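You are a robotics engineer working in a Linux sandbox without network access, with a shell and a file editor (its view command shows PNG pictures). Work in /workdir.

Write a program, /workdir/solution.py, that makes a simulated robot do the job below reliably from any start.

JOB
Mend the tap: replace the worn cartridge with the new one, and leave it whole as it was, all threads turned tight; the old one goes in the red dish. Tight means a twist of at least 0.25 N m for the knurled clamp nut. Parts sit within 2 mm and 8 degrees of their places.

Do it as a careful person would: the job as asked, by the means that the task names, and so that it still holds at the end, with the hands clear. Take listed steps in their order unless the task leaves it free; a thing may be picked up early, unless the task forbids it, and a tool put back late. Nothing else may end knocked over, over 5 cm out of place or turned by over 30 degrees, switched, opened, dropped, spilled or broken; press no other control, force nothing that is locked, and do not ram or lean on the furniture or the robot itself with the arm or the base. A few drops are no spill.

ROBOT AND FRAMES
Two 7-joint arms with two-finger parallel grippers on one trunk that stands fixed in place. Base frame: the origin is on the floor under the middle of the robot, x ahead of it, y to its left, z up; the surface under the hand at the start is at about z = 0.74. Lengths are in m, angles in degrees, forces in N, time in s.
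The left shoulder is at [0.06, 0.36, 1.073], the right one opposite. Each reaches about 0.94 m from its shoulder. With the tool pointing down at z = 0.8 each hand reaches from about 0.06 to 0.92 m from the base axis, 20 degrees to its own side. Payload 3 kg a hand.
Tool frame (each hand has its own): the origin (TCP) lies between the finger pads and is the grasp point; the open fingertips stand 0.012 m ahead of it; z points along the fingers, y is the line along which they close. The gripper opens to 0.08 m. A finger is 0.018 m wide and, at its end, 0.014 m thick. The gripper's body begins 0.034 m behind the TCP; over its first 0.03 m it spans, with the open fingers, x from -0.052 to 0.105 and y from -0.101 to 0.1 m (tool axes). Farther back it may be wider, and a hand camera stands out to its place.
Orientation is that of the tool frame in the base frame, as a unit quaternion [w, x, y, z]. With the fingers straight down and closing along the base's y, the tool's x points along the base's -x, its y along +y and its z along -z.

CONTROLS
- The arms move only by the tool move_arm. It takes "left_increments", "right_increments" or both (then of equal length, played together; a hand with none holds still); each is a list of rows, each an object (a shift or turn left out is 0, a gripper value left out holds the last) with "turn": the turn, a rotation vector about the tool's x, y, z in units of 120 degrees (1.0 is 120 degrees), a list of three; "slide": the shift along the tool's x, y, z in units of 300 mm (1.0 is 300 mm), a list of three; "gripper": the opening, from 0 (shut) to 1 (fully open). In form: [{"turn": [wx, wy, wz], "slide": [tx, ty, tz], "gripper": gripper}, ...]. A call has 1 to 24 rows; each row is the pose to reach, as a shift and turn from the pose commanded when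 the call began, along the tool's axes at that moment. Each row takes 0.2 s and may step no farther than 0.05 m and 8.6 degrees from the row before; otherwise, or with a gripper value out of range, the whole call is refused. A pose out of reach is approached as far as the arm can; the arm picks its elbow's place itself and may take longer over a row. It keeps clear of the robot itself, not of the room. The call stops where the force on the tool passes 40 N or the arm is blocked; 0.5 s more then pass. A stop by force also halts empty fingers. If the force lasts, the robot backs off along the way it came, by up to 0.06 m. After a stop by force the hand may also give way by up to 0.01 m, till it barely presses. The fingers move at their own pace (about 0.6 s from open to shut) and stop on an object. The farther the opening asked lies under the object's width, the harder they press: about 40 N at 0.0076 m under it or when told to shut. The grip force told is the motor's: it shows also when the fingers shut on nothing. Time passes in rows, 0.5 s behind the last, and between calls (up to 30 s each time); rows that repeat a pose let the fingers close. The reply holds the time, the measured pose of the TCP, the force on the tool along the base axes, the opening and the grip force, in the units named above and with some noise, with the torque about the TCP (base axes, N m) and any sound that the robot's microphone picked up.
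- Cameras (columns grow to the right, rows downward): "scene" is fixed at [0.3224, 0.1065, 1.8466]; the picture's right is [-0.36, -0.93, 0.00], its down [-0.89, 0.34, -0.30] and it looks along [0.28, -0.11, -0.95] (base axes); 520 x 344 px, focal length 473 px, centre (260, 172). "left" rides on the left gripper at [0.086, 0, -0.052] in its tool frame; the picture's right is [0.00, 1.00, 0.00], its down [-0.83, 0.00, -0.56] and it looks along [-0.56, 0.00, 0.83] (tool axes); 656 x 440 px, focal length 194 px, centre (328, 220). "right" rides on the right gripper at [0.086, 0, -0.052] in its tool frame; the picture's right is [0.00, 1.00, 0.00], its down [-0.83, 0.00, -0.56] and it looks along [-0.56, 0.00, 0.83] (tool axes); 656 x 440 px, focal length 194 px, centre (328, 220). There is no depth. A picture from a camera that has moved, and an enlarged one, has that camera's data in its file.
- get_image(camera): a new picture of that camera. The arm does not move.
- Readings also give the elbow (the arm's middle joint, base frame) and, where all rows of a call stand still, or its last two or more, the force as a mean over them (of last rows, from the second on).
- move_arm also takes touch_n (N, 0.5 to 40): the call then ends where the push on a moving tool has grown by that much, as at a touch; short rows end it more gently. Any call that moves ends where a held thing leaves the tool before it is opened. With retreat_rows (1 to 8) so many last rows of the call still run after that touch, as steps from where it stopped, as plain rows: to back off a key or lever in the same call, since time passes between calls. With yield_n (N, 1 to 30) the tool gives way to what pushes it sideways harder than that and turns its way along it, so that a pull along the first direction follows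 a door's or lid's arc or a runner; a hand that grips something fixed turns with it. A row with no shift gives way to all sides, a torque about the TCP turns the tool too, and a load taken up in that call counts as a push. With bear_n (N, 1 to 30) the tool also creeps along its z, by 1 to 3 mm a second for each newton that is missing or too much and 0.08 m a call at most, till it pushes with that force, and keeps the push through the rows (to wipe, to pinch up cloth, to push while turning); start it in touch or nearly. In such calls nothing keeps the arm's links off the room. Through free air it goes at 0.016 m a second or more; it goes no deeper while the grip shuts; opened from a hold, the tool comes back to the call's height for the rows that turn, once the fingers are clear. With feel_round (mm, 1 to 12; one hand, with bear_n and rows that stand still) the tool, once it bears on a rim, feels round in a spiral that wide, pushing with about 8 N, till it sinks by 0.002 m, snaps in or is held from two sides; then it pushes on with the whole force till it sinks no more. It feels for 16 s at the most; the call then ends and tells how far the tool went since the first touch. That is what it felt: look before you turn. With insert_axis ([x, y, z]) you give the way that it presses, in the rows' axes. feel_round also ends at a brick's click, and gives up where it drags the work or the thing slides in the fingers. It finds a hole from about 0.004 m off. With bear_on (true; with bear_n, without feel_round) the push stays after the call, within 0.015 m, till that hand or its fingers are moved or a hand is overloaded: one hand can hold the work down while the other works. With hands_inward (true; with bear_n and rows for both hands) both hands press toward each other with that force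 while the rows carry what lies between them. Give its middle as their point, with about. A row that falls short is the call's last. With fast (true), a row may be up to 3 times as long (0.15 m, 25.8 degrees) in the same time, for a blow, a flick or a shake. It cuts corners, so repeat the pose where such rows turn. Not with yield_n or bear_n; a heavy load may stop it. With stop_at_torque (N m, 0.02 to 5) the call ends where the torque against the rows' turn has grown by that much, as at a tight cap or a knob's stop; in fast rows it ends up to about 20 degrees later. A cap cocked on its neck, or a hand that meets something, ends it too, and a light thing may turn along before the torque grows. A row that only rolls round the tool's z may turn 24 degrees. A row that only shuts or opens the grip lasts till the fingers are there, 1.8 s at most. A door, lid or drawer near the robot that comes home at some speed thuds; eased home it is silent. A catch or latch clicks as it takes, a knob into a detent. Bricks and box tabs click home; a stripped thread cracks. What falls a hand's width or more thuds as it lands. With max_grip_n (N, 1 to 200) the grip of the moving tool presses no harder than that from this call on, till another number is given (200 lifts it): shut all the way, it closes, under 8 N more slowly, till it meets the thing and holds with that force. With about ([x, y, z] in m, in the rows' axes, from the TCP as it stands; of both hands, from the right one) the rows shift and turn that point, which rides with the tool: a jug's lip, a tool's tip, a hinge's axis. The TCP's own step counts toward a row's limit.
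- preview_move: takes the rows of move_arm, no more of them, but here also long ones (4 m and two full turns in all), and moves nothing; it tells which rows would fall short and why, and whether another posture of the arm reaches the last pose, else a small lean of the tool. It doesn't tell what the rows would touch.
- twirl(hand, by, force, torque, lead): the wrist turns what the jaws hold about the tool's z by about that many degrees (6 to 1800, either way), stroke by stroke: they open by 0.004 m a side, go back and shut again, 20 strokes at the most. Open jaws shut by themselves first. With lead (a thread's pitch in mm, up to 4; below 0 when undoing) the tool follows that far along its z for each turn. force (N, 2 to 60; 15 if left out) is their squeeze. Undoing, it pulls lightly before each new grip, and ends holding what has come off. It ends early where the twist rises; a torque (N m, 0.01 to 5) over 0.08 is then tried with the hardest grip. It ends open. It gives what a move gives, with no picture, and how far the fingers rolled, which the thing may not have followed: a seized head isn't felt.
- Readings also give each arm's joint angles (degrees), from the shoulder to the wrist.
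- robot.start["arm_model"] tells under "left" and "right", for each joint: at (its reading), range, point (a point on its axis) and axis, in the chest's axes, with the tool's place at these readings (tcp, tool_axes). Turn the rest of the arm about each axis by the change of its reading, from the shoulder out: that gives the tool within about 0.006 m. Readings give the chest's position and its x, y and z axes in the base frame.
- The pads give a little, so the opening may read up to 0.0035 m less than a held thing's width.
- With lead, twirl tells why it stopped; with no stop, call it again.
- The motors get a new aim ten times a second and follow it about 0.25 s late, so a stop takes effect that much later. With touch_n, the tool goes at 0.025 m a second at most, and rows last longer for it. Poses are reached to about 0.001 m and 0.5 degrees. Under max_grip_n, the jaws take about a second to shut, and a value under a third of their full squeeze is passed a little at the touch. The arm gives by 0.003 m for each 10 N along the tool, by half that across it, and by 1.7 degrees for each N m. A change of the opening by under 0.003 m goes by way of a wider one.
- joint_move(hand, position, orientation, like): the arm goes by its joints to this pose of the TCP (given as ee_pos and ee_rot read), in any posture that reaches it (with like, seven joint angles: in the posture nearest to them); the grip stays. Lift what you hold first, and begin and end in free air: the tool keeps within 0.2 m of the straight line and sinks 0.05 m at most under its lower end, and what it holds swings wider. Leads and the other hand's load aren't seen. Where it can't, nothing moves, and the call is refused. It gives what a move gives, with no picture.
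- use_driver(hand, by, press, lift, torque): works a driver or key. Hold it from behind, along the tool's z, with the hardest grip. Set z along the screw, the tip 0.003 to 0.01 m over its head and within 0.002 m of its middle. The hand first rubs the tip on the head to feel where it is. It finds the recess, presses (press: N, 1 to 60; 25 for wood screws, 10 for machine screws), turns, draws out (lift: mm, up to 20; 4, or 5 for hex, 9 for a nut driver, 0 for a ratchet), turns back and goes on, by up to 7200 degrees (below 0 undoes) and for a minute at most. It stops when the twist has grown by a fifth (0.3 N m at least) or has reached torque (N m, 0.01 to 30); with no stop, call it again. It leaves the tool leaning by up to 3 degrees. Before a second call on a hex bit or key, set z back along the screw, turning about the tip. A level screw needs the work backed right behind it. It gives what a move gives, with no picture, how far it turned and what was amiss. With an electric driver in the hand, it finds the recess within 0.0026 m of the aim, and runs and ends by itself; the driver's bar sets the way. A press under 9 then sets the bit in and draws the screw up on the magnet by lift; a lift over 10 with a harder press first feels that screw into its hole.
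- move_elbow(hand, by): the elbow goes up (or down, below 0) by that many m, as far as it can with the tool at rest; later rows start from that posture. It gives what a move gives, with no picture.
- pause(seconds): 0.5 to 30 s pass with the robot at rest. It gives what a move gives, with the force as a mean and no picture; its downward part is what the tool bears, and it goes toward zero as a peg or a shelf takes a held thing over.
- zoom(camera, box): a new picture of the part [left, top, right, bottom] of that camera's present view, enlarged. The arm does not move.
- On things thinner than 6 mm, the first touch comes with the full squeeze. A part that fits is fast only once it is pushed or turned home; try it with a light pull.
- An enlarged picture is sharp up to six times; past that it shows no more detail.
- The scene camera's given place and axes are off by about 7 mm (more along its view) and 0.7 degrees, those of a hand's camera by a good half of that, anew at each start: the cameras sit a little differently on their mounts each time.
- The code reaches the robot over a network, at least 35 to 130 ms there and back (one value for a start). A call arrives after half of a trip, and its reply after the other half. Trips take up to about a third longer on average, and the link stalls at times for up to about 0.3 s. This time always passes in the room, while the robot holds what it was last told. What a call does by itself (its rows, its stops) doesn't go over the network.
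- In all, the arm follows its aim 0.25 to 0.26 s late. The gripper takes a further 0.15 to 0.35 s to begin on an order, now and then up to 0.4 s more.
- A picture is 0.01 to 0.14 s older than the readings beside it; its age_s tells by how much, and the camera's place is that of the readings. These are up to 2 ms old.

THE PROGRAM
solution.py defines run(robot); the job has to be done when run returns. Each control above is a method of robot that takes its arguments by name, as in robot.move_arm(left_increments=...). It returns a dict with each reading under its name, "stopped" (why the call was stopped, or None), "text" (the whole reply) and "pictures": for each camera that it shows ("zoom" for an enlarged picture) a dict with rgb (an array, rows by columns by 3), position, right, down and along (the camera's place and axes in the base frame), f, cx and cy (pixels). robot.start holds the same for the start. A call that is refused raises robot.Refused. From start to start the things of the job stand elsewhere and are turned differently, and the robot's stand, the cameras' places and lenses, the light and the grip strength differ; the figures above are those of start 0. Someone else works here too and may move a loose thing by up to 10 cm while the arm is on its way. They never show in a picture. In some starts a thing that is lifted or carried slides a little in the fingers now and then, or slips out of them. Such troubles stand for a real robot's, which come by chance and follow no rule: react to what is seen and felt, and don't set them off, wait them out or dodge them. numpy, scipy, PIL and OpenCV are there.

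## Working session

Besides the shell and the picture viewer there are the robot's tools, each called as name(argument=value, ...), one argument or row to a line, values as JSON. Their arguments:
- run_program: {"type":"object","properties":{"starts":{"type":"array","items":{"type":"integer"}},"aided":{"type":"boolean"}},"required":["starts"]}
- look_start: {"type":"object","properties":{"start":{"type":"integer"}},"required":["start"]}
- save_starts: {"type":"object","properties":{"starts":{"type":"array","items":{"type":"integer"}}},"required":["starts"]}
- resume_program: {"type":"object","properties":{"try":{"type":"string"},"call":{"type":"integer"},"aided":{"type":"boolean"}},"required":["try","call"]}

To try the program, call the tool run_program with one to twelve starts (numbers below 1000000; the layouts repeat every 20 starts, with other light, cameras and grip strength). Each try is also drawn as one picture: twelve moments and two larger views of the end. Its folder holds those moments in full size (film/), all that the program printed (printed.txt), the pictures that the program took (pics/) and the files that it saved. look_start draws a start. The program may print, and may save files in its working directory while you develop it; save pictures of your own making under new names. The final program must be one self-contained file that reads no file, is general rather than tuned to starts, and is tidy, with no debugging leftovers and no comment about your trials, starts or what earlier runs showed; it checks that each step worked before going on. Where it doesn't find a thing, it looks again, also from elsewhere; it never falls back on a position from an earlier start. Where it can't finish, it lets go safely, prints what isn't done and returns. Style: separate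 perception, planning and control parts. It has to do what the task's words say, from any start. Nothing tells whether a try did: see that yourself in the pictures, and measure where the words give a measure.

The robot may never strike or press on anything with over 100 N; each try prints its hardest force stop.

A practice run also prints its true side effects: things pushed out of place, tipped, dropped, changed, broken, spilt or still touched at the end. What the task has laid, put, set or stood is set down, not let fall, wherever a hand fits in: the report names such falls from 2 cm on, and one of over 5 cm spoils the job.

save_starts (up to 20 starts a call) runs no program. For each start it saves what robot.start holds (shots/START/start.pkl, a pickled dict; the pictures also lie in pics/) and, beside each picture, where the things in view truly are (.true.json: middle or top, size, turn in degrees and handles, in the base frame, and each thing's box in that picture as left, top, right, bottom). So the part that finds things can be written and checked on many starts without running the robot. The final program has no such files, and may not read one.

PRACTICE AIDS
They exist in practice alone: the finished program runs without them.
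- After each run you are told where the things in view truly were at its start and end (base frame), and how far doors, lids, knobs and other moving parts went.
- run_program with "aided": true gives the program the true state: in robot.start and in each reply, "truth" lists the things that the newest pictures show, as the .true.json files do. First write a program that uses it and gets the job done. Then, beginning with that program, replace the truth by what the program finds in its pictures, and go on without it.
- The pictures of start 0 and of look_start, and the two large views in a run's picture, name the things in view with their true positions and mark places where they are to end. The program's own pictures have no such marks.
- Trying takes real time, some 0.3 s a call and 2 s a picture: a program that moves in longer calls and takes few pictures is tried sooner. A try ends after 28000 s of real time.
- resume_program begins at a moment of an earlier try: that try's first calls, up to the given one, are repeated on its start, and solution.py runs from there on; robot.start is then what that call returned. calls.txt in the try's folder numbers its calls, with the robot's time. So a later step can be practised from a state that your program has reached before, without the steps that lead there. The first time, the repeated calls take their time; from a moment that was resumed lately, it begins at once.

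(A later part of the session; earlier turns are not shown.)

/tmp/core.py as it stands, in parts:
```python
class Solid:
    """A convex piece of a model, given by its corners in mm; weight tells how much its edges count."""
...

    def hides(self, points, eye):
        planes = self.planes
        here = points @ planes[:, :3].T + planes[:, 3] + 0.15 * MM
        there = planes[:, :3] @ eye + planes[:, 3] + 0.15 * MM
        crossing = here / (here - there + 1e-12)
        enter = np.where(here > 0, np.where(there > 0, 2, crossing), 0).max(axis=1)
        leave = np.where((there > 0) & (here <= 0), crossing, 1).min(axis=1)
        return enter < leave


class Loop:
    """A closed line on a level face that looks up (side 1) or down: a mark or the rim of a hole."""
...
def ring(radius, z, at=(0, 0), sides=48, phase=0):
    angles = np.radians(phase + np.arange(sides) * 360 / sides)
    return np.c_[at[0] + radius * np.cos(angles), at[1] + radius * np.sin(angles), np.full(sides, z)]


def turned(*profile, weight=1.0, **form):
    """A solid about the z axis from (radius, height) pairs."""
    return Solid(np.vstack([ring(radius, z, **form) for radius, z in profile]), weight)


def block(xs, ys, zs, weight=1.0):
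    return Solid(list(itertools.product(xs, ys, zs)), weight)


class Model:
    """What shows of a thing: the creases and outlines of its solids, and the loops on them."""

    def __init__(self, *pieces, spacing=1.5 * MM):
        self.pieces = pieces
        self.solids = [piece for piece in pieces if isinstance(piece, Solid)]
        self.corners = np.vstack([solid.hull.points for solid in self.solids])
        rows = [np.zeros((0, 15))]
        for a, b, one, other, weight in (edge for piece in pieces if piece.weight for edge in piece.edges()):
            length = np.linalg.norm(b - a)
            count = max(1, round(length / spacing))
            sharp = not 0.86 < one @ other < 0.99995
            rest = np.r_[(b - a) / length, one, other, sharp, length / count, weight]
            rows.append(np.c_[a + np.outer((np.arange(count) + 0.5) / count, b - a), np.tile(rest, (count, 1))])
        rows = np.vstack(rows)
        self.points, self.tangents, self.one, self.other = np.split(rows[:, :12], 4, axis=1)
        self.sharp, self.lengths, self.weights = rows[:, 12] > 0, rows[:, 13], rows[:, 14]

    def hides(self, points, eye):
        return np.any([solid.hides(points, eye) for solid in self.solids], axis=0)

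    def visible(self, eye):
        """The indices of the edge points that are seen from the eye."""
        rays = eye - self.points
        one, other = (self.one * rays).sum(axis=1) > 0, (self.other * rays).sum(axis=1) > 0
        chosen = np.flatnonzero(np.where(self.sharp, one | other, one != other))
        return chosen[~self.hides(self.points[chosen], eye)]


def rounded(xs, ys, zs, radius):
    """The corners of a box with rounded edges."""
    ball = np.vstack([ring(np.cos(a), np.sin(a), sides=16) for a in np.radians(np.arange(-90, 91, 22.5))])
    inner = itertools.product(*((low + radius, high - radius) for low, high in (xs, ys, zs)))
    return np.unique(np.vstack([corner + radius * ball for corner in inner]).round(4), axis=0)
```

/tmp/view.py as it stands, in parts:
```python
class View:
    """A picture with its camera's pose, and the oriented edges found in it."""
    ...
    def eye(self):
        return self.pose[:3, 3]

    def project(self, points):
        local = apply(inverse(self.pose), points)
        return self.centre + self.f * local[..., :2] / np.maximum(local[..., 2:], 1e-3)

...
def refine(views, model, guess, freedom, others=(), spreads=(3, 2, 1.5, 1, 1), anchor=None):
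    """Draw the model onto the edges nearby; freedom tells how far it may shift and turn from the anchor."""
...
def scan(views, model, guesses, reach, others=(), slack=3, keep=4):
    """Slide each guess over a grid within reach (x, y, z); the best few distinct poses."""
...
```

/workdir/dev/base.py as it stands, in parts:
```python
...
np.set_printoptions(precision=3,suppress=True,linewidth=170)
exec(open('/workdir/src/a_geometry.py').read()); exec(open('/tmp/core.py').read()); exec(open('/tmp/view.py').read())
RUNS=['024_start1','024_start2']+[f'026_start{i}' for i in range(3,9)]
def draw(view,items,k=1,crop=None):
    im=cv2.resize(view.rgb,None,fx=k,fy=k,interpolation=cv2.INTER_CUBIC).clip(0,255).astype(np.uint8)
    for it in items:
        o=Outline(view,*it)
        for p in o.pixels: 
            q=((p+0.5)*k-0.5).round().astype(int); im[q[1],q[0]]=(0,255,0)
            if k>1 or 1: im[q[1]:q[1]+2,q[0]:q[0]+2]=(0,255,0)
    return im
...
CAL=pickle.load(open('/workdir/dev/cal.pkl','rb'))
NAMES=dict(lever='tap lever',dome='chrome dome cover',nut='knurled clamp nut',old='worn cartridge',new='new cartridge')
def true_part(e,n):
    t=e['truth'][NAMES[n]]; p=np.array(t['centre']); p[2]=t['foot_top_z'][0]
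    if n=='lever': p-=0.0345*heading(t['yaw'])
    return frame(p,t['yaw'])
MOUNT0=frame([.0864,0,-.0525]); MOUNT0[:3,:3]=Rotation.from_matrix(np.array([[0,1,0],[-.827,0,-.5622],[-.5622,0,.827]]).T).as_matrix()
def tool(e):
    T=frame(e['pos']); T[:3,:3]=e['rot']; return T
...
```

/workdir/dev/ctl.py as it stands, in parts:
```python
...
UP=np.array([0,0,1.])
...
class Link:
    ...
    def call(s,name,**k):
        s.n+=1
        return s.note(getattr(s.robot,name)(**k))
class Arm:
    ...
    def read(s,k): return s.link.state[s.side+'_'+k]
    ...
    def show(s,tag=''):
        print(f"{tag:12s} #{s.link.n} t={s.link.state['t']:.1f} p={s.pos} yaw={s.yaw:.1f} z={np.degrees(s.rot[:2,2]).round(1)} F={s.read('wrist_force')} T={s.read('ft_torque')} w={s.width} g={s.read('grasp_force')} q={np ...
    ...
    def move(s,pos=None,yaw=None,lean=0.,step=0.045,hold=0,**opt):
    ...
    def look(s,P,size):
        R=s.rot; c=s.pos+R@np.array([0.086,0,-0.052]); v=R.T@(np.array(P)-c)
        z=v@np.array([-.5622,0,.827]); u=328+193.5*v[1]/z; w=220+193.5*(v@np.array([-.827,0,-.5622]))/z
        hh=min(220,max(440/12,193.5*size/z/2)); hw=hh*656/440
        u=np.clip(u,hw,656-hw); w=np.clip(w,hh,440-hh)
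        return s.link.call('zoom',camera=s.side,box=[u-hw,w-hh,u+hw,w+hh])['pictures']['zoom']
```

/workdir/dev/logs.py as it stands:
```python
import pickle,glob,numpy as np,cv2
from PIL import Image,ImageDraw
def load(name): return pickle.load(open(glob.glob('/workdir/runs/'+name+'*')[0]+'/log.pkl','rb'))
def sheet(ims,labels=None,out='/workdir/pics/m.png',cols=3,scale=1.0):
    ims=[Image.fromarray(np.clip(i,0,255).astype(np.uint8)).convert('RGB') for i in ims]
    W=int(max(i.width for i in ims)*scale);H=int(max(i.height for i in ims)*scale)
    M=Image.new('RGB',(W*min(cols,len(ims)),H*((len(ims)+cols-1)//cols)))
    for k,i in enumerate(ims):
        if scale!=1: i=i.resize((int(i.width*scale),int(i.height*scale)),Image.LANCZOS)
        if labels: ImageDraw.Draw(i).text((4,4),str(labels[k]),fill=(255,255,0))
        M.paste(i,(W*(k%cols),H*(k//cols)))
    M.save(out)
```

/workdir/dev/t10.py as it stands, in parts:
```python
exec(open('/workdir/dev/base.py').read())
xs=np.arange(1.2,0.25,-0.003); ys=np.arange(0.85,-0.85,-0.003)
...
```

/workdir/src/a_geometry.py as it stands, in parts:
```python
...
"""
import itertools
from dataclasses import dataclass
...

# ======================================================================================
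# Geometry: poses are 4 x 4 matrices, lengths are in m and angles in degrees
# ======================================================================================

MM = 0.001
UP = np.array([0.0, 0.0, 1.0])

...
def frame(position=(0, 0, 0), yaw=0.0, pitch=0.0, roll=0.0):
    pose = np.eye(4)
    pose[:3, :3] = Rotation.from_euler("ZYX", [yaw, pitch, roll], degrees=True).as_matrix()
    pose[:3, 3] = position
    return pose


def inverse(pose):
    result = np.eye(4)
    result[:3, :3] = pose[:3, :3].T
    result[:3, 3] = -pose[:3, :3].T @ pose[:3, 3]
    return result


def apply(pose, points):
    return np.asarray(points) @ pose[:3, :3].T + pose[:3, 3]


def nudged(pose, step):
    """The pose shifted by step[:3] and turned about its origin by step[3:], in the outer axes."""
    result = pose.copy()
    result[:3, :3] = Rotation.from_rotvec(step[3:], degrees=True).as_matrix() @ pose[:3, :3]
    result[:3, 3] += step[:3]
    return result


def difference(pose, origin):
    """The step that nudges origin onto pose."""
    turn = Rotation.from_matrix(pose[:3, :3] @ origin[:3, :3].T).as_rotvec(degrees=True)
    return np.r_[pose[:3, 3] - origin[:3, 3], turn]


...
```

View /workdir/pics/m.png

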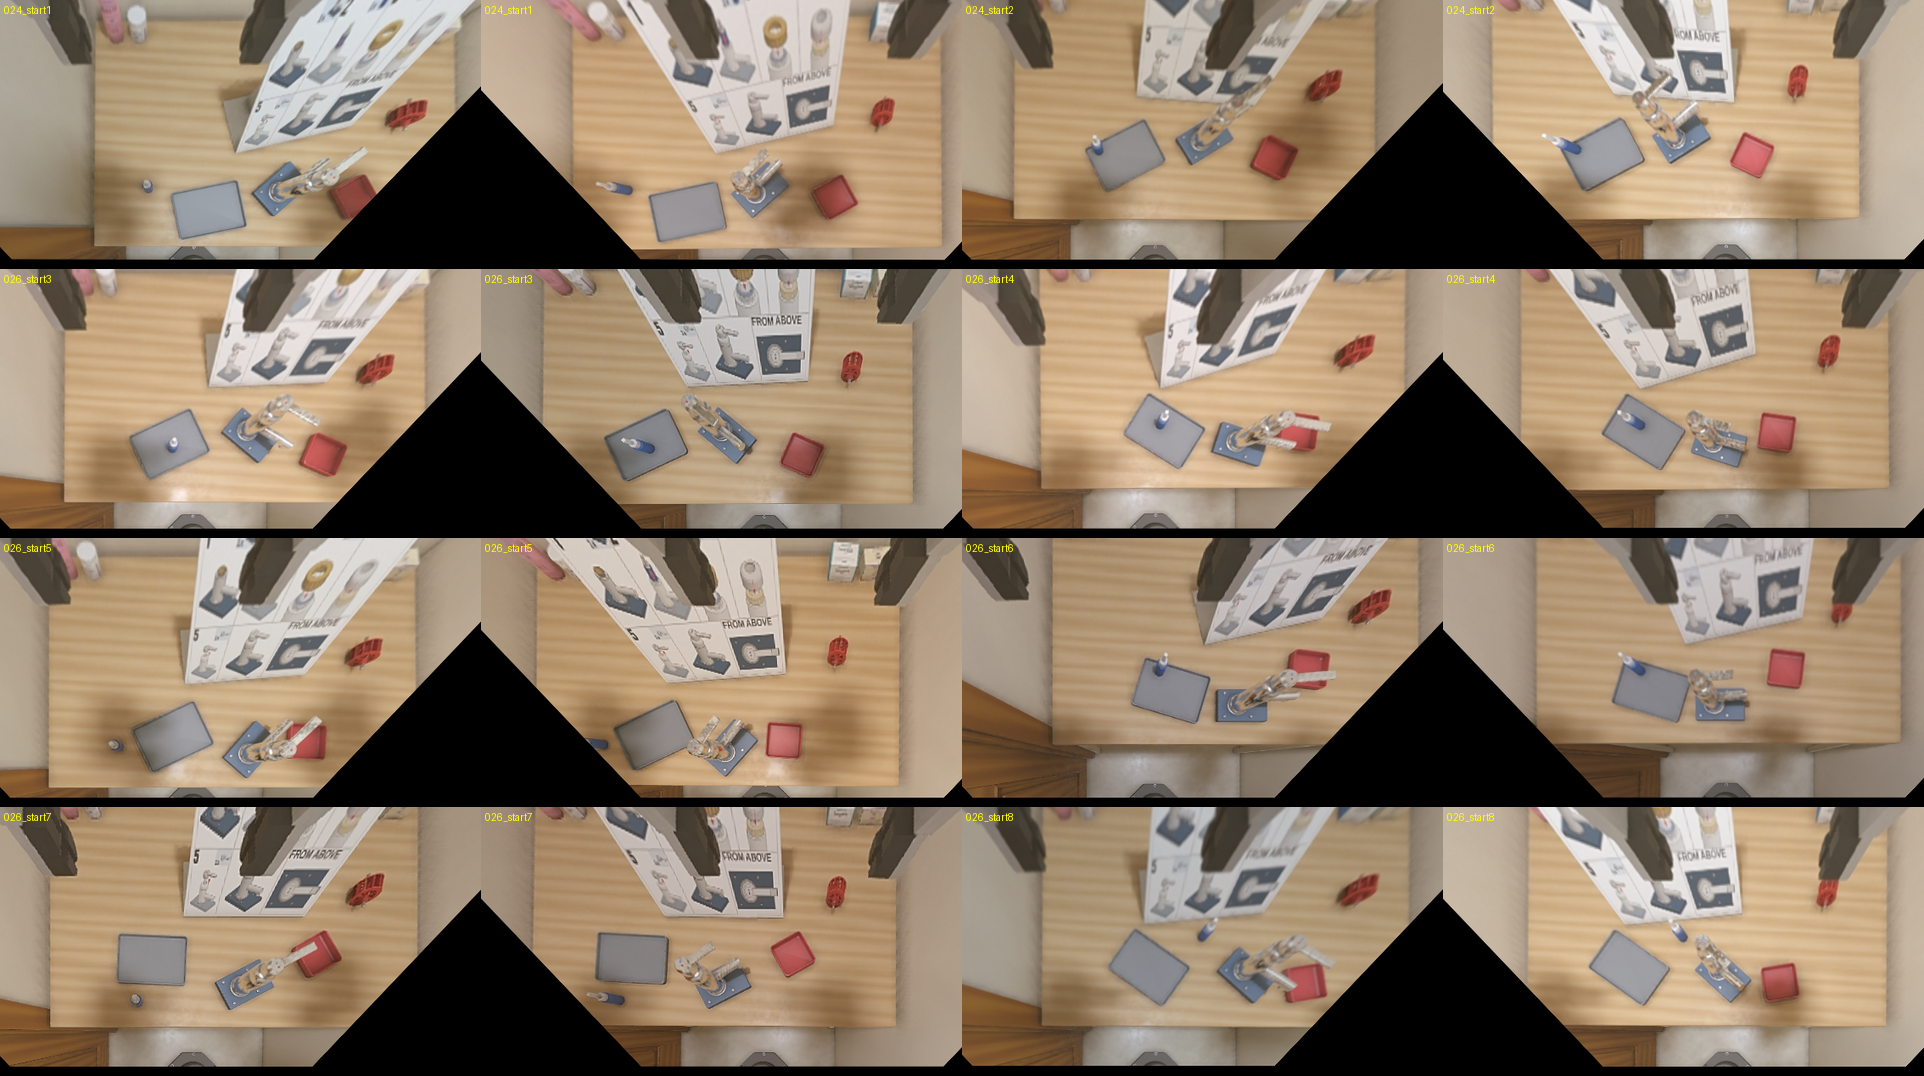

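View /workdir/pics/m2.png

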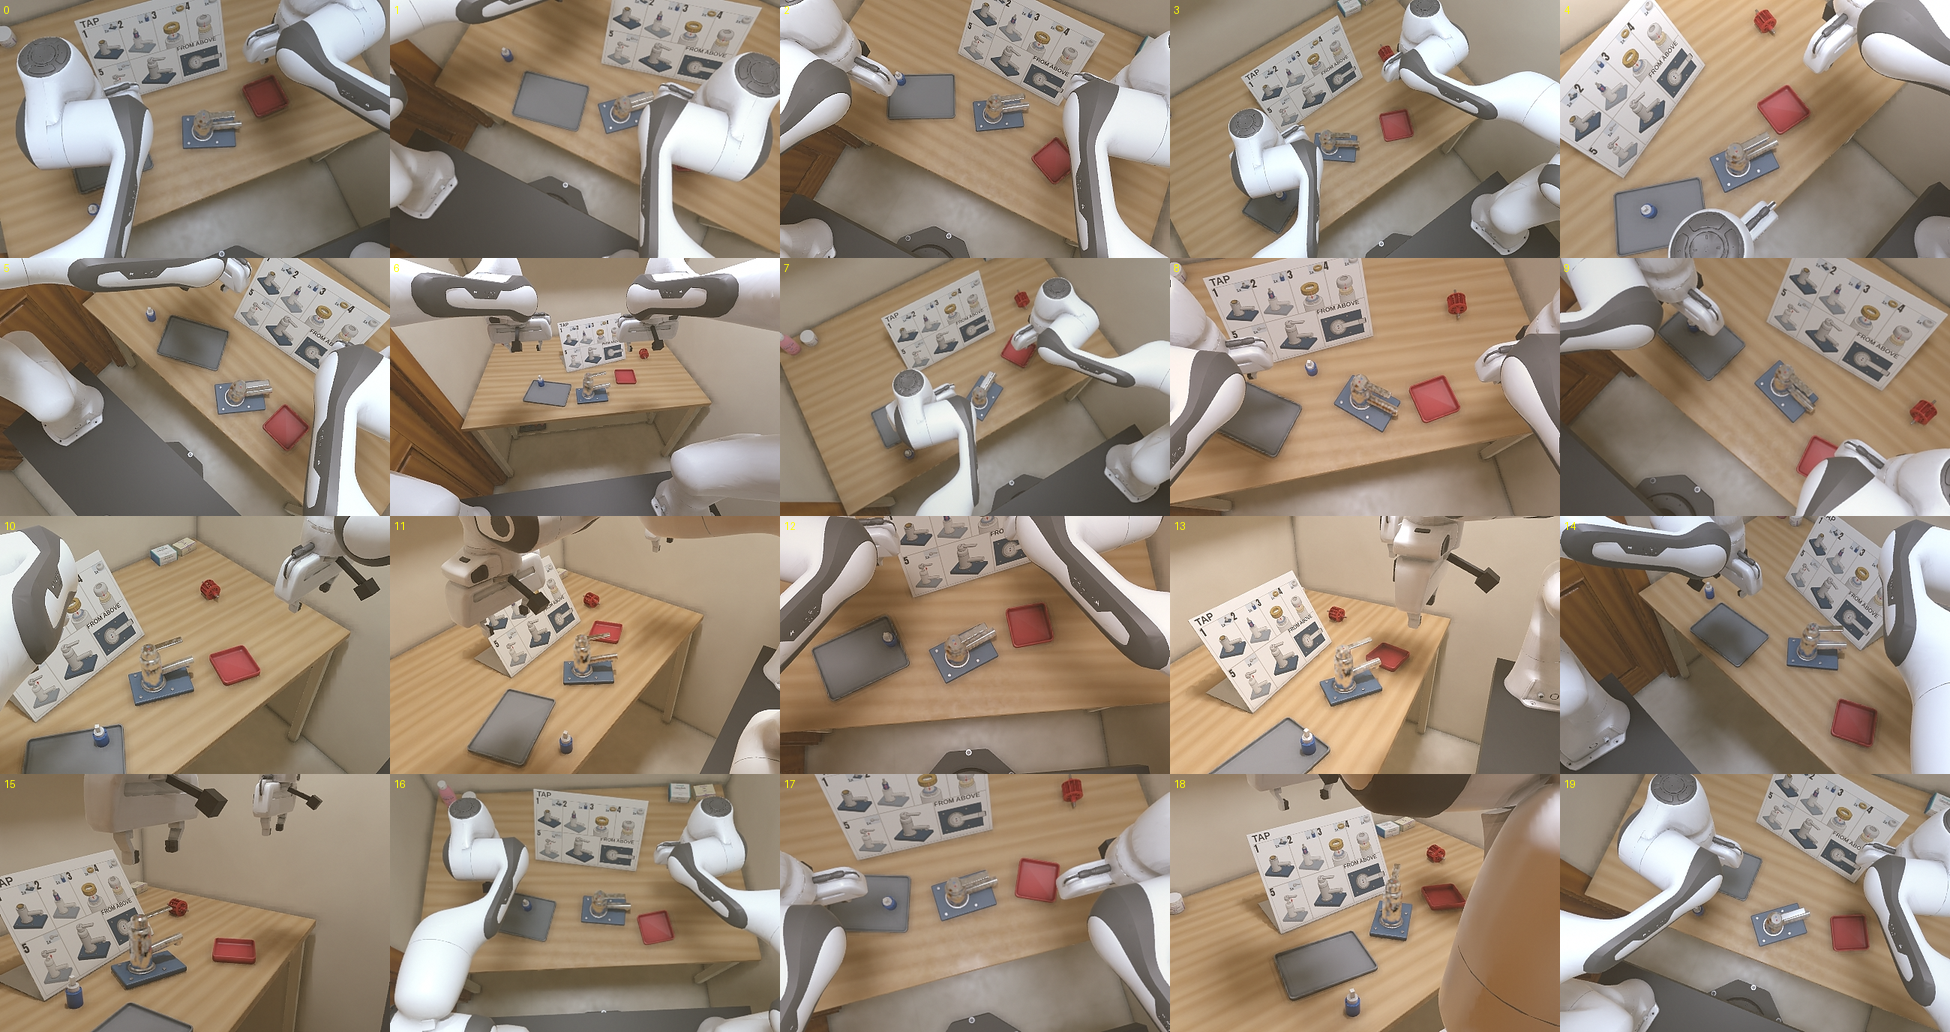

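```bash
cd /workdir; cp solution.py dev/aided_solution.py; cat dev/ctl.py > solution.py; cat >> solution.py <<'E'
def run(robot):
    L=Link(robot); R=Arm(L,'right'); R.show('start')
    def tr():
        L.call('get_image',camera='right'); 
        for k in('chrome dome cover','mixer tap'): t=L.truth[k]; print('    ',k,t['foot_top_z'],t['tilt'])
    tr()
    for i in range(8):
        R.move(R.aim+UP*0.004,step=0.004); R.show('lift'); tr()
        if abs(R.read('wrist_force')[2])>15: break
    R.look(R.pos,0.1)
E
cat runs/026_start3/calls.txt | sed -n 38,45p
```

```text
38 52.5 s move_arm
39 55.0 s move_arm
40 55.0 s zoom
41 56.7 s move_arm
42 59.7 s move_arm
43 62.0 s move_arm
44 62.0 s zoom
45 62.1 s get_image
```

resume_program(
  try="026_start3",
  call=41,
  aided=true,
)

```text
start 3: the program ran to its end; ended at 66 s after 18 calls; force stops 0; side effects: mixer dome is still touched; picture: runs/027_start3/film.png
truly, at the start (base frame, m): mixer tap middle [0.604, -0.035, 0.798], turned -130.0 degrees; new cartridge middle [0.566, 0.241, 0.78], turned 132.0 degrees; chrome dome cover middle [0.622, -0.014, 0.859], turned -130.0 degrees; tap lever middle [0.6, -0.041, 0.892], turned -130.0 degrees; mixer scrap top [0.542, -0.284, 0.744], turned -114.0 degrees; red dish middle [0.542, -0.284, 0.751], turned -114.0 degrees; grey parts tray middle [0.578, 0.251, 0.746], turned -65.0 degrees
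truly, at the end (base frame, m): mixer tap middle [0.604, -0.035, 0.798], turned -130.0 degrees; new cartridge middle [0.566, 0.241, 0.78], turned 132.0 degrees; chrome dome cover middle [0.622, -0.014, 0.876], turned -131.0 degrees; knurled clamp nut middle [0.622, -0.014, 0.855], turned -130.0 degrees; tap lever middle [0.65, -0.435, 0.758], turned -90.0 degrees; worn cartridge middle [0.622, -0.014, 0.856], turned -130.0 degrees; mixer scrap top [0.542, -0.284, 0.744], turned -114.0 degrees; tap leaflet middle [0.888, -0.09, 0.873], turned -87.0 degrees; grey parts tray middle [0.578, 0.251, 0.746], turned -65.0 degrees; red dish middle [0.542, -0.284, 0.751], turned -114.0 degrees
start        #0 t=56.6 p=[ 0.6221 -0.0144  0.8614] yaw=60.0 z=[ 0.1 -0.2] F=[-0.1, -0.4, -0.8] T=[-0.02, 0.01, 0.01] w=0.0549 g=30.1 q=[  6  38  29 -13]
     chrome dome cover [0.847, 0.872] 0
     mixer tap [0.74, 0.857] 0
lift         #2 t=57.6 p=[ 0.622  -0.0144  0.8659] yaw=60.0 z=[-0.2  0.1] F=[0.7, -0.1, 0.1] T=[-0.01, -0.01, 0.01] w=0.0549 g=29.8 q=[  5  38  30 -14]
     chrome dome cover [0.851, 0.877] 0
     mixer tap [0.74, 0.857] 0
lift         #4 t=58.5 p=[ 0.6218 -0.0144  0.8695] yaw=60.0 z=[-0.2  0.1] F=[-0.3, 0.3, -0.7] T=[0.01, 0.03, -0.01] w=0.0549 g=29.9 q=[  5  38  30 -14]
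     chrome dome cover [0.855, 0.881] 0
     mixer tap [0.74, 0.857] 0
lift         #6 t=59.5 p=[ 0.6219 -0.0143  0.8737] yaw=60.0 z=[-0.2  0.1] F=[-0.4, 0.4, -0.5] T=[0.01, 0.02, 0.0] w=0.0549 g=30.0 q=[  5  38  30 -14]
     chrome dome cover [0.859, 0.885] 0
     mixer tap [0.74, 0.857] 0
lift         #8 t=61.7 p=[ 0.6215 -0.0148  0.8777] yaw=60.0 z=[ 0.2 -0. ] F=[-0.5, 0.0, -1.0] T=[0.02, -0.01, 0.01] w=0.0528 g=29.8 q=[  5  37  30 -14]
     chrome dome cover [0.847, 0.872] 0
     mixer tap [0.74, 0.857] 0
lift         #10 t=62.7 p=[ 0.6214 -0.0147  0.8815] yaw=60.0 z=[ 0.2 -0. ] F=[0.1, -0.1, 0.5] T=[-0.01, -0.01, 0.0] w=0.0528 g=29.6 q=[  5  36  30 -14]
     chrome dome cover [0.851, 0.876] 0
     mixer tap [0.74, 0.857] 0
lift         #12 t=63.6 p=[ 0.6219 -0.014   0.8859] yaw=60.0 z=[ 0.2 -0. ] F=[0.4, 0.4, 0.1] T=[0.01, -0.02, 0.0] w=0.0528 g=30.0 q=[  5  36  30 -14]
     chrome dome cover [0.855, 0.88] 0
     mixer tap [0.74, 0.857] 0
lift         #14 t=64.6 p=[ 0.622  -0.0143  0.8898] yaw=60.0 z=[ 0.2 -0. ] F=[-0.4, -0.3, -0.1] T=[0.02, 0.02, 0.04] w=0.0528 g=30.1 q=[  5  36  30 -14]
     chrome dome cover [0.859, 0.884] 0
     mixer tap [0.74, 0.857] 0
lift         #16 t=65.6 p=[ 0.6224 -0.0141  0.8945] yaw=60.0 z=[ 0.2 -0.1] F=[0.7, 0.1, 0.4] T=[-0.02, 0.02, 0.01] w=0.0528 g=29.7 q=[  5  35  31 -14]
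     chrome dome cover [0.864, 0.889] 0
     mixer tap [0.74, 0.857] 0
```

```bash
cd /workdir; cp dev/aided_solution.py solution.py; python - <<'E'
core=open('/tmp/core.py').read()
head='''# ======================================================================================
# Models: the shapes of the things, as unions of convex solids
# ======================================================================================


'''
core=core.replace('''    def hides(self, points, eye):
        planes = self.planes''','''    def distance(self, points):
        return (points @ self.planes[:, :3].T + self.planes[:, 3]).max(axis=-1)

    def hides(self, points, eye):
        planes = self.planes''')
core=core.replace('''    def hides(self, points, eye):
        return np.any(''','''    def distance(self, points):
        return np.min([solid.distance(points) for solid in self.solids], axis=0)

    def hides(self, points, eye):
        return np.any(''')
i=core.index('def rounded'); r=core[i:]; core=core[:i].rstrip()+'\n'
core=core.replace('class Model:',r.rstrip()+'\n\n\ndef slanted(corners, height, pitch):\n    return apply(frame((0, 0, height), pitch=pitch), corners)\n\n\nclass Model:')
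tail='''

def pan(length, width, depth):
    """An open flat container."""
    x, y = length / 2, width / 2
    rim = [(a * (x - 4), b * (y - 4), depth) for a, b in ((1, 1), (-1, 1), (-1, -1), (1, -1))]
    return Model(Solid(rounded((-x, x), (-y, y), (0, depth), 2)), Loop(rim, weight=0.4), spacing=3 * MM)


@functools.cache
def gripper(opening_mm):
    """The hand in the tool frame: pads, fingers, rail, wrist and camera."""
    h = opening_mm / 2
    pads = [(h, 12), (h + 10, 12), (h, -10), (h + 16, -10)]
    links = [(h + 3, -10), (h + 17, -10), (h + 10, -34), (h + 28, -34)]
    fingers = [Solid([(x, side * y, z) for x in (-half, half) for y, z in outline], 0)
               for outline, half in ((pads, 9.5), (links, 11)) for side in (-1, 1)]
    rail = Solid([(s * x, y, z) for s in (-1, 1) for y in (-102, 102) for x, z in ((20, -34), (32, -70), (32, -110))], 0)
    wrist = turned((53, -60), (56, -300), sides=8, weight=0)
    return Model(*fingers, rail, wrist, block((62, 107), (-20, 20), (-78, -34), 0))


TAP = Model(
    Solid(rounded((-65, 105), (-55, 55), (0, 18.3), 4.5)),
    *(turned((4.75, 17), (4.75, 22), at=(x, y), sides=6, phase=30, weight=3) for x in (-45, 45) for y in (-40, 40)),
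    turned((35.9, 17), (35.9, 19.5), (31, 25.5), weight=0.5),
    turned((28, 25), (28, 107)),
    turned((20.5, 106), (20.5, 117), weight=0.5),
    Solid(slanted(np.vstack([ring(11.4, z, sides=24) for z in (15, 119)]), 59, 79.5), weight=0.5))
DISH = pan(120, 120, 22)
TRAY = pan(240, 170, 13)
CARTRIDGE = Model(
    turned((17.5, 0), (17.5, 38), (16.5, 39)),
    turned((12.5, 38), (12.5, 50), (11.4, 51)),
    block((-4.9, 4.9), (-4.9, 4.9), (50, 72.5)),
    *(Loop([(s * x, y, 39) for x, y in ((12.8, -1.5), (17.5, -1.5), (17.5, 1.5), (12.8, 1.5))], weight=3)
      for s in (-1, 1)))
RING_NUT = Model(turned((24.5, 0), (24.5, 13), (23.6, 14)), Loop(ring(13.1, 14)), Loop(ring(21, 0), side=-1))
COVER = Model(
    turned((28, 0), (28, 16.2), (26.8, 20.6), (23, 24), (13.8, 25.9)), Loop(ring(13.5, 25.9)), Loop(ring(26, 0), side=-1))
HANDLE = Model(
    turned((20.9, 0), (20.9, 21.4), (15, 27.2)),
    Solid(slanted(rounded((12, 89.5), (-10, 10), (-4.6, 0), 2.2), 21.9, -8), weight=0.5),
    *(Loop(ring(2.75, 27.2, at=(0, y), sides=24), weight=3) for y in (-5, 5)))


'''
open('src/b_models.py','w').write(head+core+tail)
open('src/c_perception.py','w').write('''# ======================================================================================
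# Perception: fitting the models to the edges in pictures
# ======================================================================================


'''+open('/tmp/view.py').read()+'\n\n')
s=open('src/a_geometry.py').read().replace('import itertools','import functools\nimport itertools'); open('src/a_geometry.py','w').write(s)
s=open('dev/base.py').read().replace("exec(open('/tmp/core.py').read()); exec(open('/tmp/view.py').read())","exec(open('/workdir/src/b_models.py').read()); exec(open('/workdir/src/c_perception.py').read())")
s+='''
MOD=dict(lever=HANDLE,dome=COVER,nut=RING_NUT,old=CARTRIDGE,new=CARTRIDGE)
GRIP=dict(lever=0.017,dome=0.0145,nut=0.0145,old=0.052,new=0.052)
'''
open('dev/base.py','w').write(s)
E
cat > dev/t11.py <<'E'
exec(open('/workdir/dev/base.py').read())
ims=[];lab=[]
for run in RUNS:
    L=load(run); C,T=CAL[run]
    for e in L:
        t=e['tag'].split()
        if e['side']!='right' or t[0]!='held' or e['width']<0.01 or t[2]=='above': continue
        n=t[1]; H=tool(e); G=gripper(round(e['width']*1000)); v=View(e['pic'],MOUNT0@C,[(G,np.eye(4))]); true=inverse(H)@true_part(e,n); t0=time.time()
        spin=0 if n in('dome','nut') else round(np.degrees(np.arctan2(true[1,0],true[0,0]))/180)*180
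        g=frame([0,0,GRIP[n]],spin,0,180)
        gs=[nudged(g,[0,0,.004,0,0,a]) for a in((0,) if n in('dome','nut') else(-8,-4,0,4,8))]
        best=max((refine([v],MOD[n],p,[.002,.0004,.005,.7,3,0 if n in('dome','nut') else 6]) for p in scan([v],MOD[n],gs,(.004,.001,.009),keep=5)),key=lambda s:s.score)
        d=difference(best.pose,true); w=difference(best.pose,g)
        print(run[4:],e['tag'].ljust(18),round(best.score,2),'err',(d[:3]*1000).round(1),'' if n in('dome','nut') else round(d[5],1),'| dev',(w[:3]*1000).round(1),w[3:].round(1),'tilt',e['truth'][NAMES[n]]['tilt'],round(time.time()-t0,1))
        if run in('026_start6','026_start8','026_start4') and t[2]!='lifted':
            im=draw(v,[(MOD[n],best.pose)]); 
            for s in G.solids[:5]:
                p=v.project(s.hull.points[s.hull.points[:,2]>-0.04]); cv2.polylines(im,[cv2.convexHull(p.clip(-5000,5000).astype(np.int32))],True,(255,0,255))
            ims.append(im); lab.append(e['tag'])
sheet(ims[:12],lab,cols=4,scale=.7)
E
python dev/t11.py
```

```text
start1 held lever lifted  0.0 err [-2.6 -0.7 -4.3] -8.0 | dev [-3.5 -0.9 -4.7] [ 0.  0. -8.] tilt 0 0.1
start1 held lever low     0.0 err [-2.6 -1.6 -5.9] -8.0 | dev [-3.5 -0.9 -4.7] [ 0.  0. -8.] tilt 2 0.1
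start1 held dome lifted   0.0 err [-3.8 -0.7 -3.4]  | dev [-3.4 -0.8 -4.5] [0. 0. 0.] tilt 0 0.1
start1 held dome low      0.0 err [-4.1 -1.3 -4.8]  | dev [-3.4 -0.8 -4.5] [0. 0. 0.] tilt 0 0.1
start1 held nut lifted    0.0 err [-3.3 -0.9 -8.2]  | dev [-3.4 -0.8 -4.5] [0. 0. 0.] tilt 1 0.1
start1 held nut low       0.0 err [-3.1 -0.8 -8.2]  | dev [-3.4 -0.8 -4.5] [0. 0. 0.] tilt 1 0.1
start1 held old lifted    0.0 err [-0.9  0.5 -5.1] -7.7 | dev [-3.   0.  -4.1] [ 0.  0. -8.] tilt 0 0.1
start1 held old low       0.0 err [-1.2 -0.6 -5.1] -8.3 | dev [-3.   0.  -4.1] [ 0.  0. -8.] tilt 1 0.1
start1 held nut lifted    0.0 err [-3.6 -0.6 -5.3]  | dev [-3.4 -0.8 -4.5] [0. 0. 0.] tilt 0 0.1
start1 held nut over      0.0 err [-3.9 -1.2 -4.3]  | dev [-3.4 -0.8 -4.5] [0. 0. 0.] tilt 0 0.1
start1 held dome lifted   0.0 err [ -3.   -0.7 -15.3]  | dev [-3.4 -0.8 -4.5] [0. 0. 0.] tilt 0 0.1
start1 held dome over     0.0 err [ -2.7  -1.  -15. ]  | dev [-3.4 -0.8 -4.5] [0. 0. 0.] tilt 0 0.1
start2 held lever lifted  0.0 err [-2.4 -1.2 -4.7] -7.9 | dev [-3.6 -0.9 -4.2] [ 0.  0. -8.] tilt 0 0.1
start2 held lever low     0.0 err [-2.5 -1.9 -4.9] -8.1 | dev [-3.6 -0.9 -4.2] [ 0.  0. -8.] tilt 0 0.1
start2 held dome lifted   0.0 err [-6.3 -1.  -4.1]  | dev [-3.6 -0.9 -4.9] [0. 0. 0.] tilt 0 0.1
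start2 held dome low      0.0 err [-5.4 -0.6 -3.9]  | dev [-3.6 -0.9 -4.9] [0. 0. 0.] tilt 0 0.1
start2 held nut lifted    0.0 err [-3.7 -1.2 -7.9]  | dev [-3.6 -0.9 -4.9] [0. 0. 0.] tilt 0 0.1
start2 held nut low       0.0 err [-4.2 -0.9 -7.2]  | dev [-3.6 -0.9 -4.9] [0. 0. 0.] tilt 0 0.1
start2 held old lifted    0.0 err [-2.4  0.2 -4.6] -7.7 | dev [-3.1  0.  -4.4] [ 0.  0. -8.] tilt 0 0.1
start2 held old low       0.0 err [-1.6 -0.2 -4.9] -7.1 | dev [-3.1  0.  -4.4] [ 0.  0. -8.] tilt 1 0.1
start2 held nut lifted    0.0 err [-4.  -1.  -5.1]  | dev [-3.6 -0.9 -4.9] [0. 0. 0.] tilt 0 0.1
start2 held nut over      0.0 err [-3.9 -0.5 -5.1]  | dev [-3.6 -0.9 -4.9] [0. 0. 0.] tilt 0 0.1
start2 held dome lifted   0.0 err [-3.  -1.2 -5.6]  | dev [-3.6 -0.9 -4.9] [0. 0. 0.] tilt 0 0.1
start2 held dome over     0.0 err [-3.7 -0.8 -5.3]  | dev [-3.6 -0.9 -4.9] [0. 0. 0.] tilt 0 0.1
start2 held lever lifted  0.0 err [-0.8 -0.7 -4.3] -7.2 | dev [-3.6 -0.9 -4.2] [ 0.  0. -8.] tilt 0 0.1
start2 held lever over    0.0 err [-0.7 -0.6 -3.9] -8.0 | dev [-3.6 -0.9 -4.2] [ 0.  0. -8.] tilt 0 0.1
start3 held lever lifted  0.0 err [-3.9 -1.  -3.9] -7.9 | dev [-3.3 -0.8 -4.3] [ 0.  0. -8.] tilt 0 0.1
start3 held lever low     0.0 err [-3.7 -0.8 -4.1] -7.7 | dev [-3.3 -0.8 -4.3] [ 0.  0. -8.] tilt 0 0.1
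start4 held lever lifted  0.0 err [-5.  -1.  -4.6] -8.2 | dev [-3.5 -0.9 -4.7] [ 0.  0. -8.] tilt 0 0.1
start4 held lever low     0.0 err [ -4.9  -0.4 -12.2] -8.0 | dev [-3.5 -0.9 -4.7] [ 0.  0. -8.] tilt 4 0.1
start4 held dome lifted   0.0 err [-4.2 -0.4 -3.8]  | dev [-3.4 -0.8 -4.5] [0. 0. 0.] tilt 0 0.1
start4 held dome low      0.0 err [ -3.6  -0.5 -10.8]  | dev [-3.4 -0.8 -4.5] [0. 0. 0.] tilt 0 0.1
start4 held nut lifted    0.0 err [-4.1 -1.3 -7.4]  | dev [-3.4 -0.8 -4.5] [0. 0. 0.] tilt 0 0.1
start4 held nut low       0.0 err [-4.3 -0.9 -7.3]  | dev [-3.4 -0.8 -4.5] [0. 0. 0.] tilt 0 0.1
start4 held old lifted    0.0 err [-2.1 -0.1 -3.5] -7.4 | dev [-3.   0.  -4.1] [ 0.  0. -8.] tilt 0 0.1
start4 held old low       0.0 err [-1.1  0.1 -4.2] 1.0 | dev [-3.   0.  -4.1] [ 0.  0. -8.] tilt 0 0.1
start4 held nut lifted    0.0 err [-1.9 -0.7 -5.7]  | dev [-3.4 -0.8 -4.5] [0. 0. 0.] tilt 0 0.1
start4 held nut over      0.0 err [-1.2 -0.7 -5.1]  | dev [-3.4 -0.8 -4.5] [0. 0. 0.] tilt 0 0.1
start4 held dome lifted   0.0 err [-2.3 -1.1 -3.5]  | dev [-3.4 -0.8 -4.5] [0. 0. 0.] tilt 0 0.1
start4 held dome over     0.0 err [-2.4 -0.8 -3.9]  | dev [-3.4 -0.8 -4.5] [0. 0. 0.] tilt 0 0.1
start4 held lever lifted  0.0 err [-3.5 -0.8 -4.3] -8.1 | dev [-3.5 -0.9 -4.7] [ 0.  0. -8.] tilt 0 0.1
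start4 held lever over    0.0 err [-3.3 -0.6 -4.4] -8.2 | dev [-3.5 -0.9 -4.7] [ 0.  0. -8.] tilt 0 0.1
start5 held lever lifted  0.0 err [-4.1 -0.9 -5.1] -8.1 | dev [-3.5 -0.9 -4.9] [ 0.  0. -8.] tilt 0 0.1
start5 held lever low     0.0 err [-4.4 -0.9 -5.2] -7.8 | dev [-3.5 -0.9 -4.9] [ 0.  0. -8.] tilt 0 0.1
start5 held dome lifted   0.0 err [-3.1 -1.3 -5.1]  | dev [-3.5 -0.9 -4.7] [0. 0. 0.] tilt 0 0.1
start5 held dome low      0.0 err [-3.3 -1.2 -4.7]  | dev [-3.5 -0.9 -4.7] [0. 0. 0.] tilt 0 0.1
start5 held nut lifted    0.0 err [-3.9 -1.  -4.8]  | dev [-3.5 -0.9 -4.7] [0. 0. 0.] tilt 1 0.1
start5 held nut low       0.0 err [-3.3 -1.  -3.7]  | dev [-3.5 -0.9 -4.7] [0. 0. 0.] tilt 0 0.1
start5 held old lifted    0.0 err [-3.7  0.4 -6.2] -8.9 | dev [-3.1  0.  -4.2] [ 0.  0. -8.] tilt 0 0.1
start5 held old low       0.0 err [-4.5  0.2 -6.5] -9.0 | dev [-3.1  0.  -4.2] [ 0.  0. -8.] tilt 1 0.1
start5 held nut lifted    0.0 err [-4.3 -0.3 -3.7]  | dev [-3.5 -0.9 -4.7] [0. 0. 0.] tilt 0 0.1
start5 held nut over      0.0 err [-3.6 -0.8 -4. ]  | dev [-3.5 -0.9 -4.7] [0. 0. 0.] tilt 0 0.1
start5 held dome lifted   0.0 err [-4.5 -0.9 -5.7]  | dev [-3.5 -0.9 -4.7] [0. 0. 0.] tilt 0 0.1
start5 held dome over     0.0 err [-5.1 -1.  -6.2]  | dev [-3.5 -0.9 -4.7] [0. 0. 0.] tilt 0 0.1
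start5 held lever lifted  0.0 err [-3.6 -0.9 -5.5] -8.1 | dev [-3.5 -0.9 -4.9] [ 0.  0. -8.] tilt 0 0.1
start5 held lever over    0.0 err [-4.4 -0.8 -5.8] -7.9 | dev [-3.5 -0.9 -4.9] [ 0.  0. -8.] tilt 0 0.1
start6 held lever lifted  0.0 err [-4.1 -1.3 -3.8] -8.2 | dev [-3.7 -0.9 -4.3] [ 0.  0. -8.] tilt 0 0.1
start6 held lever low     0.0 err [-4.  -1.5 -4.6] -8.2 | dev [-3.7 -0.9 -4.3] [ 0.  0. -8.] tilt 0 0.1
start6 held dome lifted   0.0 err [-3.7 -0.6 -4.1]  | dev [-3.6 -0.9 -4.1] [0. 0. 0.] tilt 0 0.1
start6 held dome low      0.0 err [-3.2 -1.2 -7.9]  | dev [-3.6 -0.9 -4.1] [0. 0. 0.] tilt 0 0.1
start6 held nut lifted    0.0 err [-3.2 -0.7 -5.4]  | dev [-3.6 -0.9 -4.1] [0. 0. 0.] tilt 0 0.1
start6 held nut low       0.0 err [-3.3 -1.5 -4.6]  | dev [-3.6 -0.9 -4.1] [0. 0. 0.] tilt 0 0.1
start6 held old lifted    0.0 err [-3.1  0.2 -3.8] -7.7 | dev [-3.2  0.  -4.4] [ 0.  0. -8.] tilt 0 0.1
start6 held old low       0.0 err [-3.5 -0.3 -4.5] -3.2 | dev [-3.2  0.  -4.4] [ 0.  0. -8.] tilt 0 0.1
start6 held nut lifted    0.0 err [-4.  -1.  -4.4]  | dev [-3.6 -0.9 -4.1] [0. 0. 0.] tilt 0 0.1
start6 held nut over      0.0 err [-4.1 -0.6 -3.9]  | dev [-3.6 -0.9 -4.1] [0. 0. 0.] tilt 0 0.1
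start6 held dome lifted   0.0 err [-3.1 -0.7 -3.8]  | dev [-3.6 -0.9 -4.1] [0. 0. 0.] tilt 0 0.1
start6 held dome over     0.0 err [-4.  -1.1 -4. ]  | dev [-3.6 -0.9 -4.1] [0. 0. 0.] tilt 1 0.1
start6 held lever lifted  0.0 err [-3.5 -1.  -4.8] -8.0 | dev [-3.7 -0.9 -4.3] [ 0.  0. -8.] tilt 0 0.1
start6 held lever over    0.0 err [-4.1 -1.  -4.6] -8.0 | dev [-3.7 -0.9 -4.3] [ 0.  0. -8.] tilt 0 0.1
start7 held lever lifted  0.0 err [-3.8 -1.4 -3.9] -8.0 | dev [-3.8 -0.9 -4.5] [ 0.  0. -8.] tilt 0 0.1
start7 held lever low     0.0 err [-3.3 -0.7 -4.4] -7.9 | dev [-3.8 -0.9 -4.5] [ 0.  0. -8.] tilt 0 0.1
start7 held dome lifted   0.0 err [-3.8 -1.  -3.6]  | dev [-3.7 -0.9 -4.3] [0. 0. 0.] tilt 0 0.1
start7 held dome low      0.0 err [-3.7 -1.3 -4.5]  | dev [-3.7 -0.9 -4.3] [0. 0. 0.] tilt 0 0.1
start7 held nut lifted    0.0 err [-4.7 -1.1 -5.2]  | dev [-3.7 -0.9 -4.3] [0. 0. 0.] tilt 1 0.1
start7 held nut low       0.0 err [-4.9 -1.1 -5.7]  | dev [-3.7 -0.9 -4.3] [0. 0. 0.] tilt 1 0.1
start7 held old lifted    0.0 err [-2.8 -0.2 -4.9] -7.9 | dev [-3.2  0.  -4.6] [ 0.  0. -8.] tilt 1 0.1
start7 held old low       0.0 err [-3.2  0.1 -4.3] -8.3 | dev [-3.2  0.  -4.6] [ 0.  0. -8.] tilt 1 0.1
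start7 held nut lifted    0.0 err [-3.4 -0.8 -3.1]  | dev [-3.7 -0.9 -4.3] [0. 0. 0.] tilt 0 0.1
start7 held nut over      0.0 err [-3.8 -0.8 -3.4]  | dev [-3.7 -0.9 -4.3] [0. 0. 0.] tilt 0 0.1
start7 held dome lifted   0.0 err [-2.8 -1.2 -3.9]  | dev [-3.7 -0.9 -4.3] [0. 0. 0.] tilt 0 0.1
start7 held dome over     0.0 err [-3.3 -0.7 -4.1]  | dev [-3.7 -0.9 -4.3] [0. 0. 0.] tilt 0 0.1
start7 held lever lifted  0.0 err [-5.3 -1.4 -4.5] -8.5 | dev [-3.8 -0.9 -4.5] [ 0.  0. -8.] tilt 0 0.1
start7 held lever over    0.0 err [-5.1 -1.5 -4.7] -8.2 | dev [-3.8 -0.9 -4.5] [ 0.  0. -8.] tilt 0 0.1
start8 held lever lifted  0.0 err [-3.3 -1.1 -4.3] -7.9 | dev [-3.8 -0.9 -4.5] [ 0.  0. -8.] tilt 0 0.1
start8 held lever low     0.0 err [-3.  -1.3 -4.5] -8.1 | dev [-3.8 -0.9 -4.5] [ 0.  0. -8.] tilt 0 0.1
start8 held dome lifted   0.0 err [-3.6 -0.8 -4. ]  | dev [-3.7 -0.9 -4.4] [0. 0. 0.] tilt 0 0.1
start8 held dome low      0.0 err [-4.1 -1.1 -4. ]  | dev [-3.7 -0.9 -4.4] [0. 0. 0.] tilt 0 0.1
start8 held nut lifted    0.0 err [-3.9 -0.7 -7.9]  | dev [-3.7 -0.9 -4.4] [0. 0. 0.] tilt 0 0.1
start8 held nut low       0.0 err [-3.7 -0.7 -7.3]  | dev [-3.7 -0.9 -4.4] [0. 0. 0.] tilt 0 0.1
start8 held old lifted    0.0 err [-3.8  0.1 -5.6] -14.1 | dev [-3.2  0.  -4.7] [ 0.  0. -8.] tilt 0 0.1
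start8 held old low       0.0 err [-3.5 -0.6 -6. ] -19.7 | dev [-3.2  0.  -4.7] [ 0.  0. -8.] tilt 1 0.1
```

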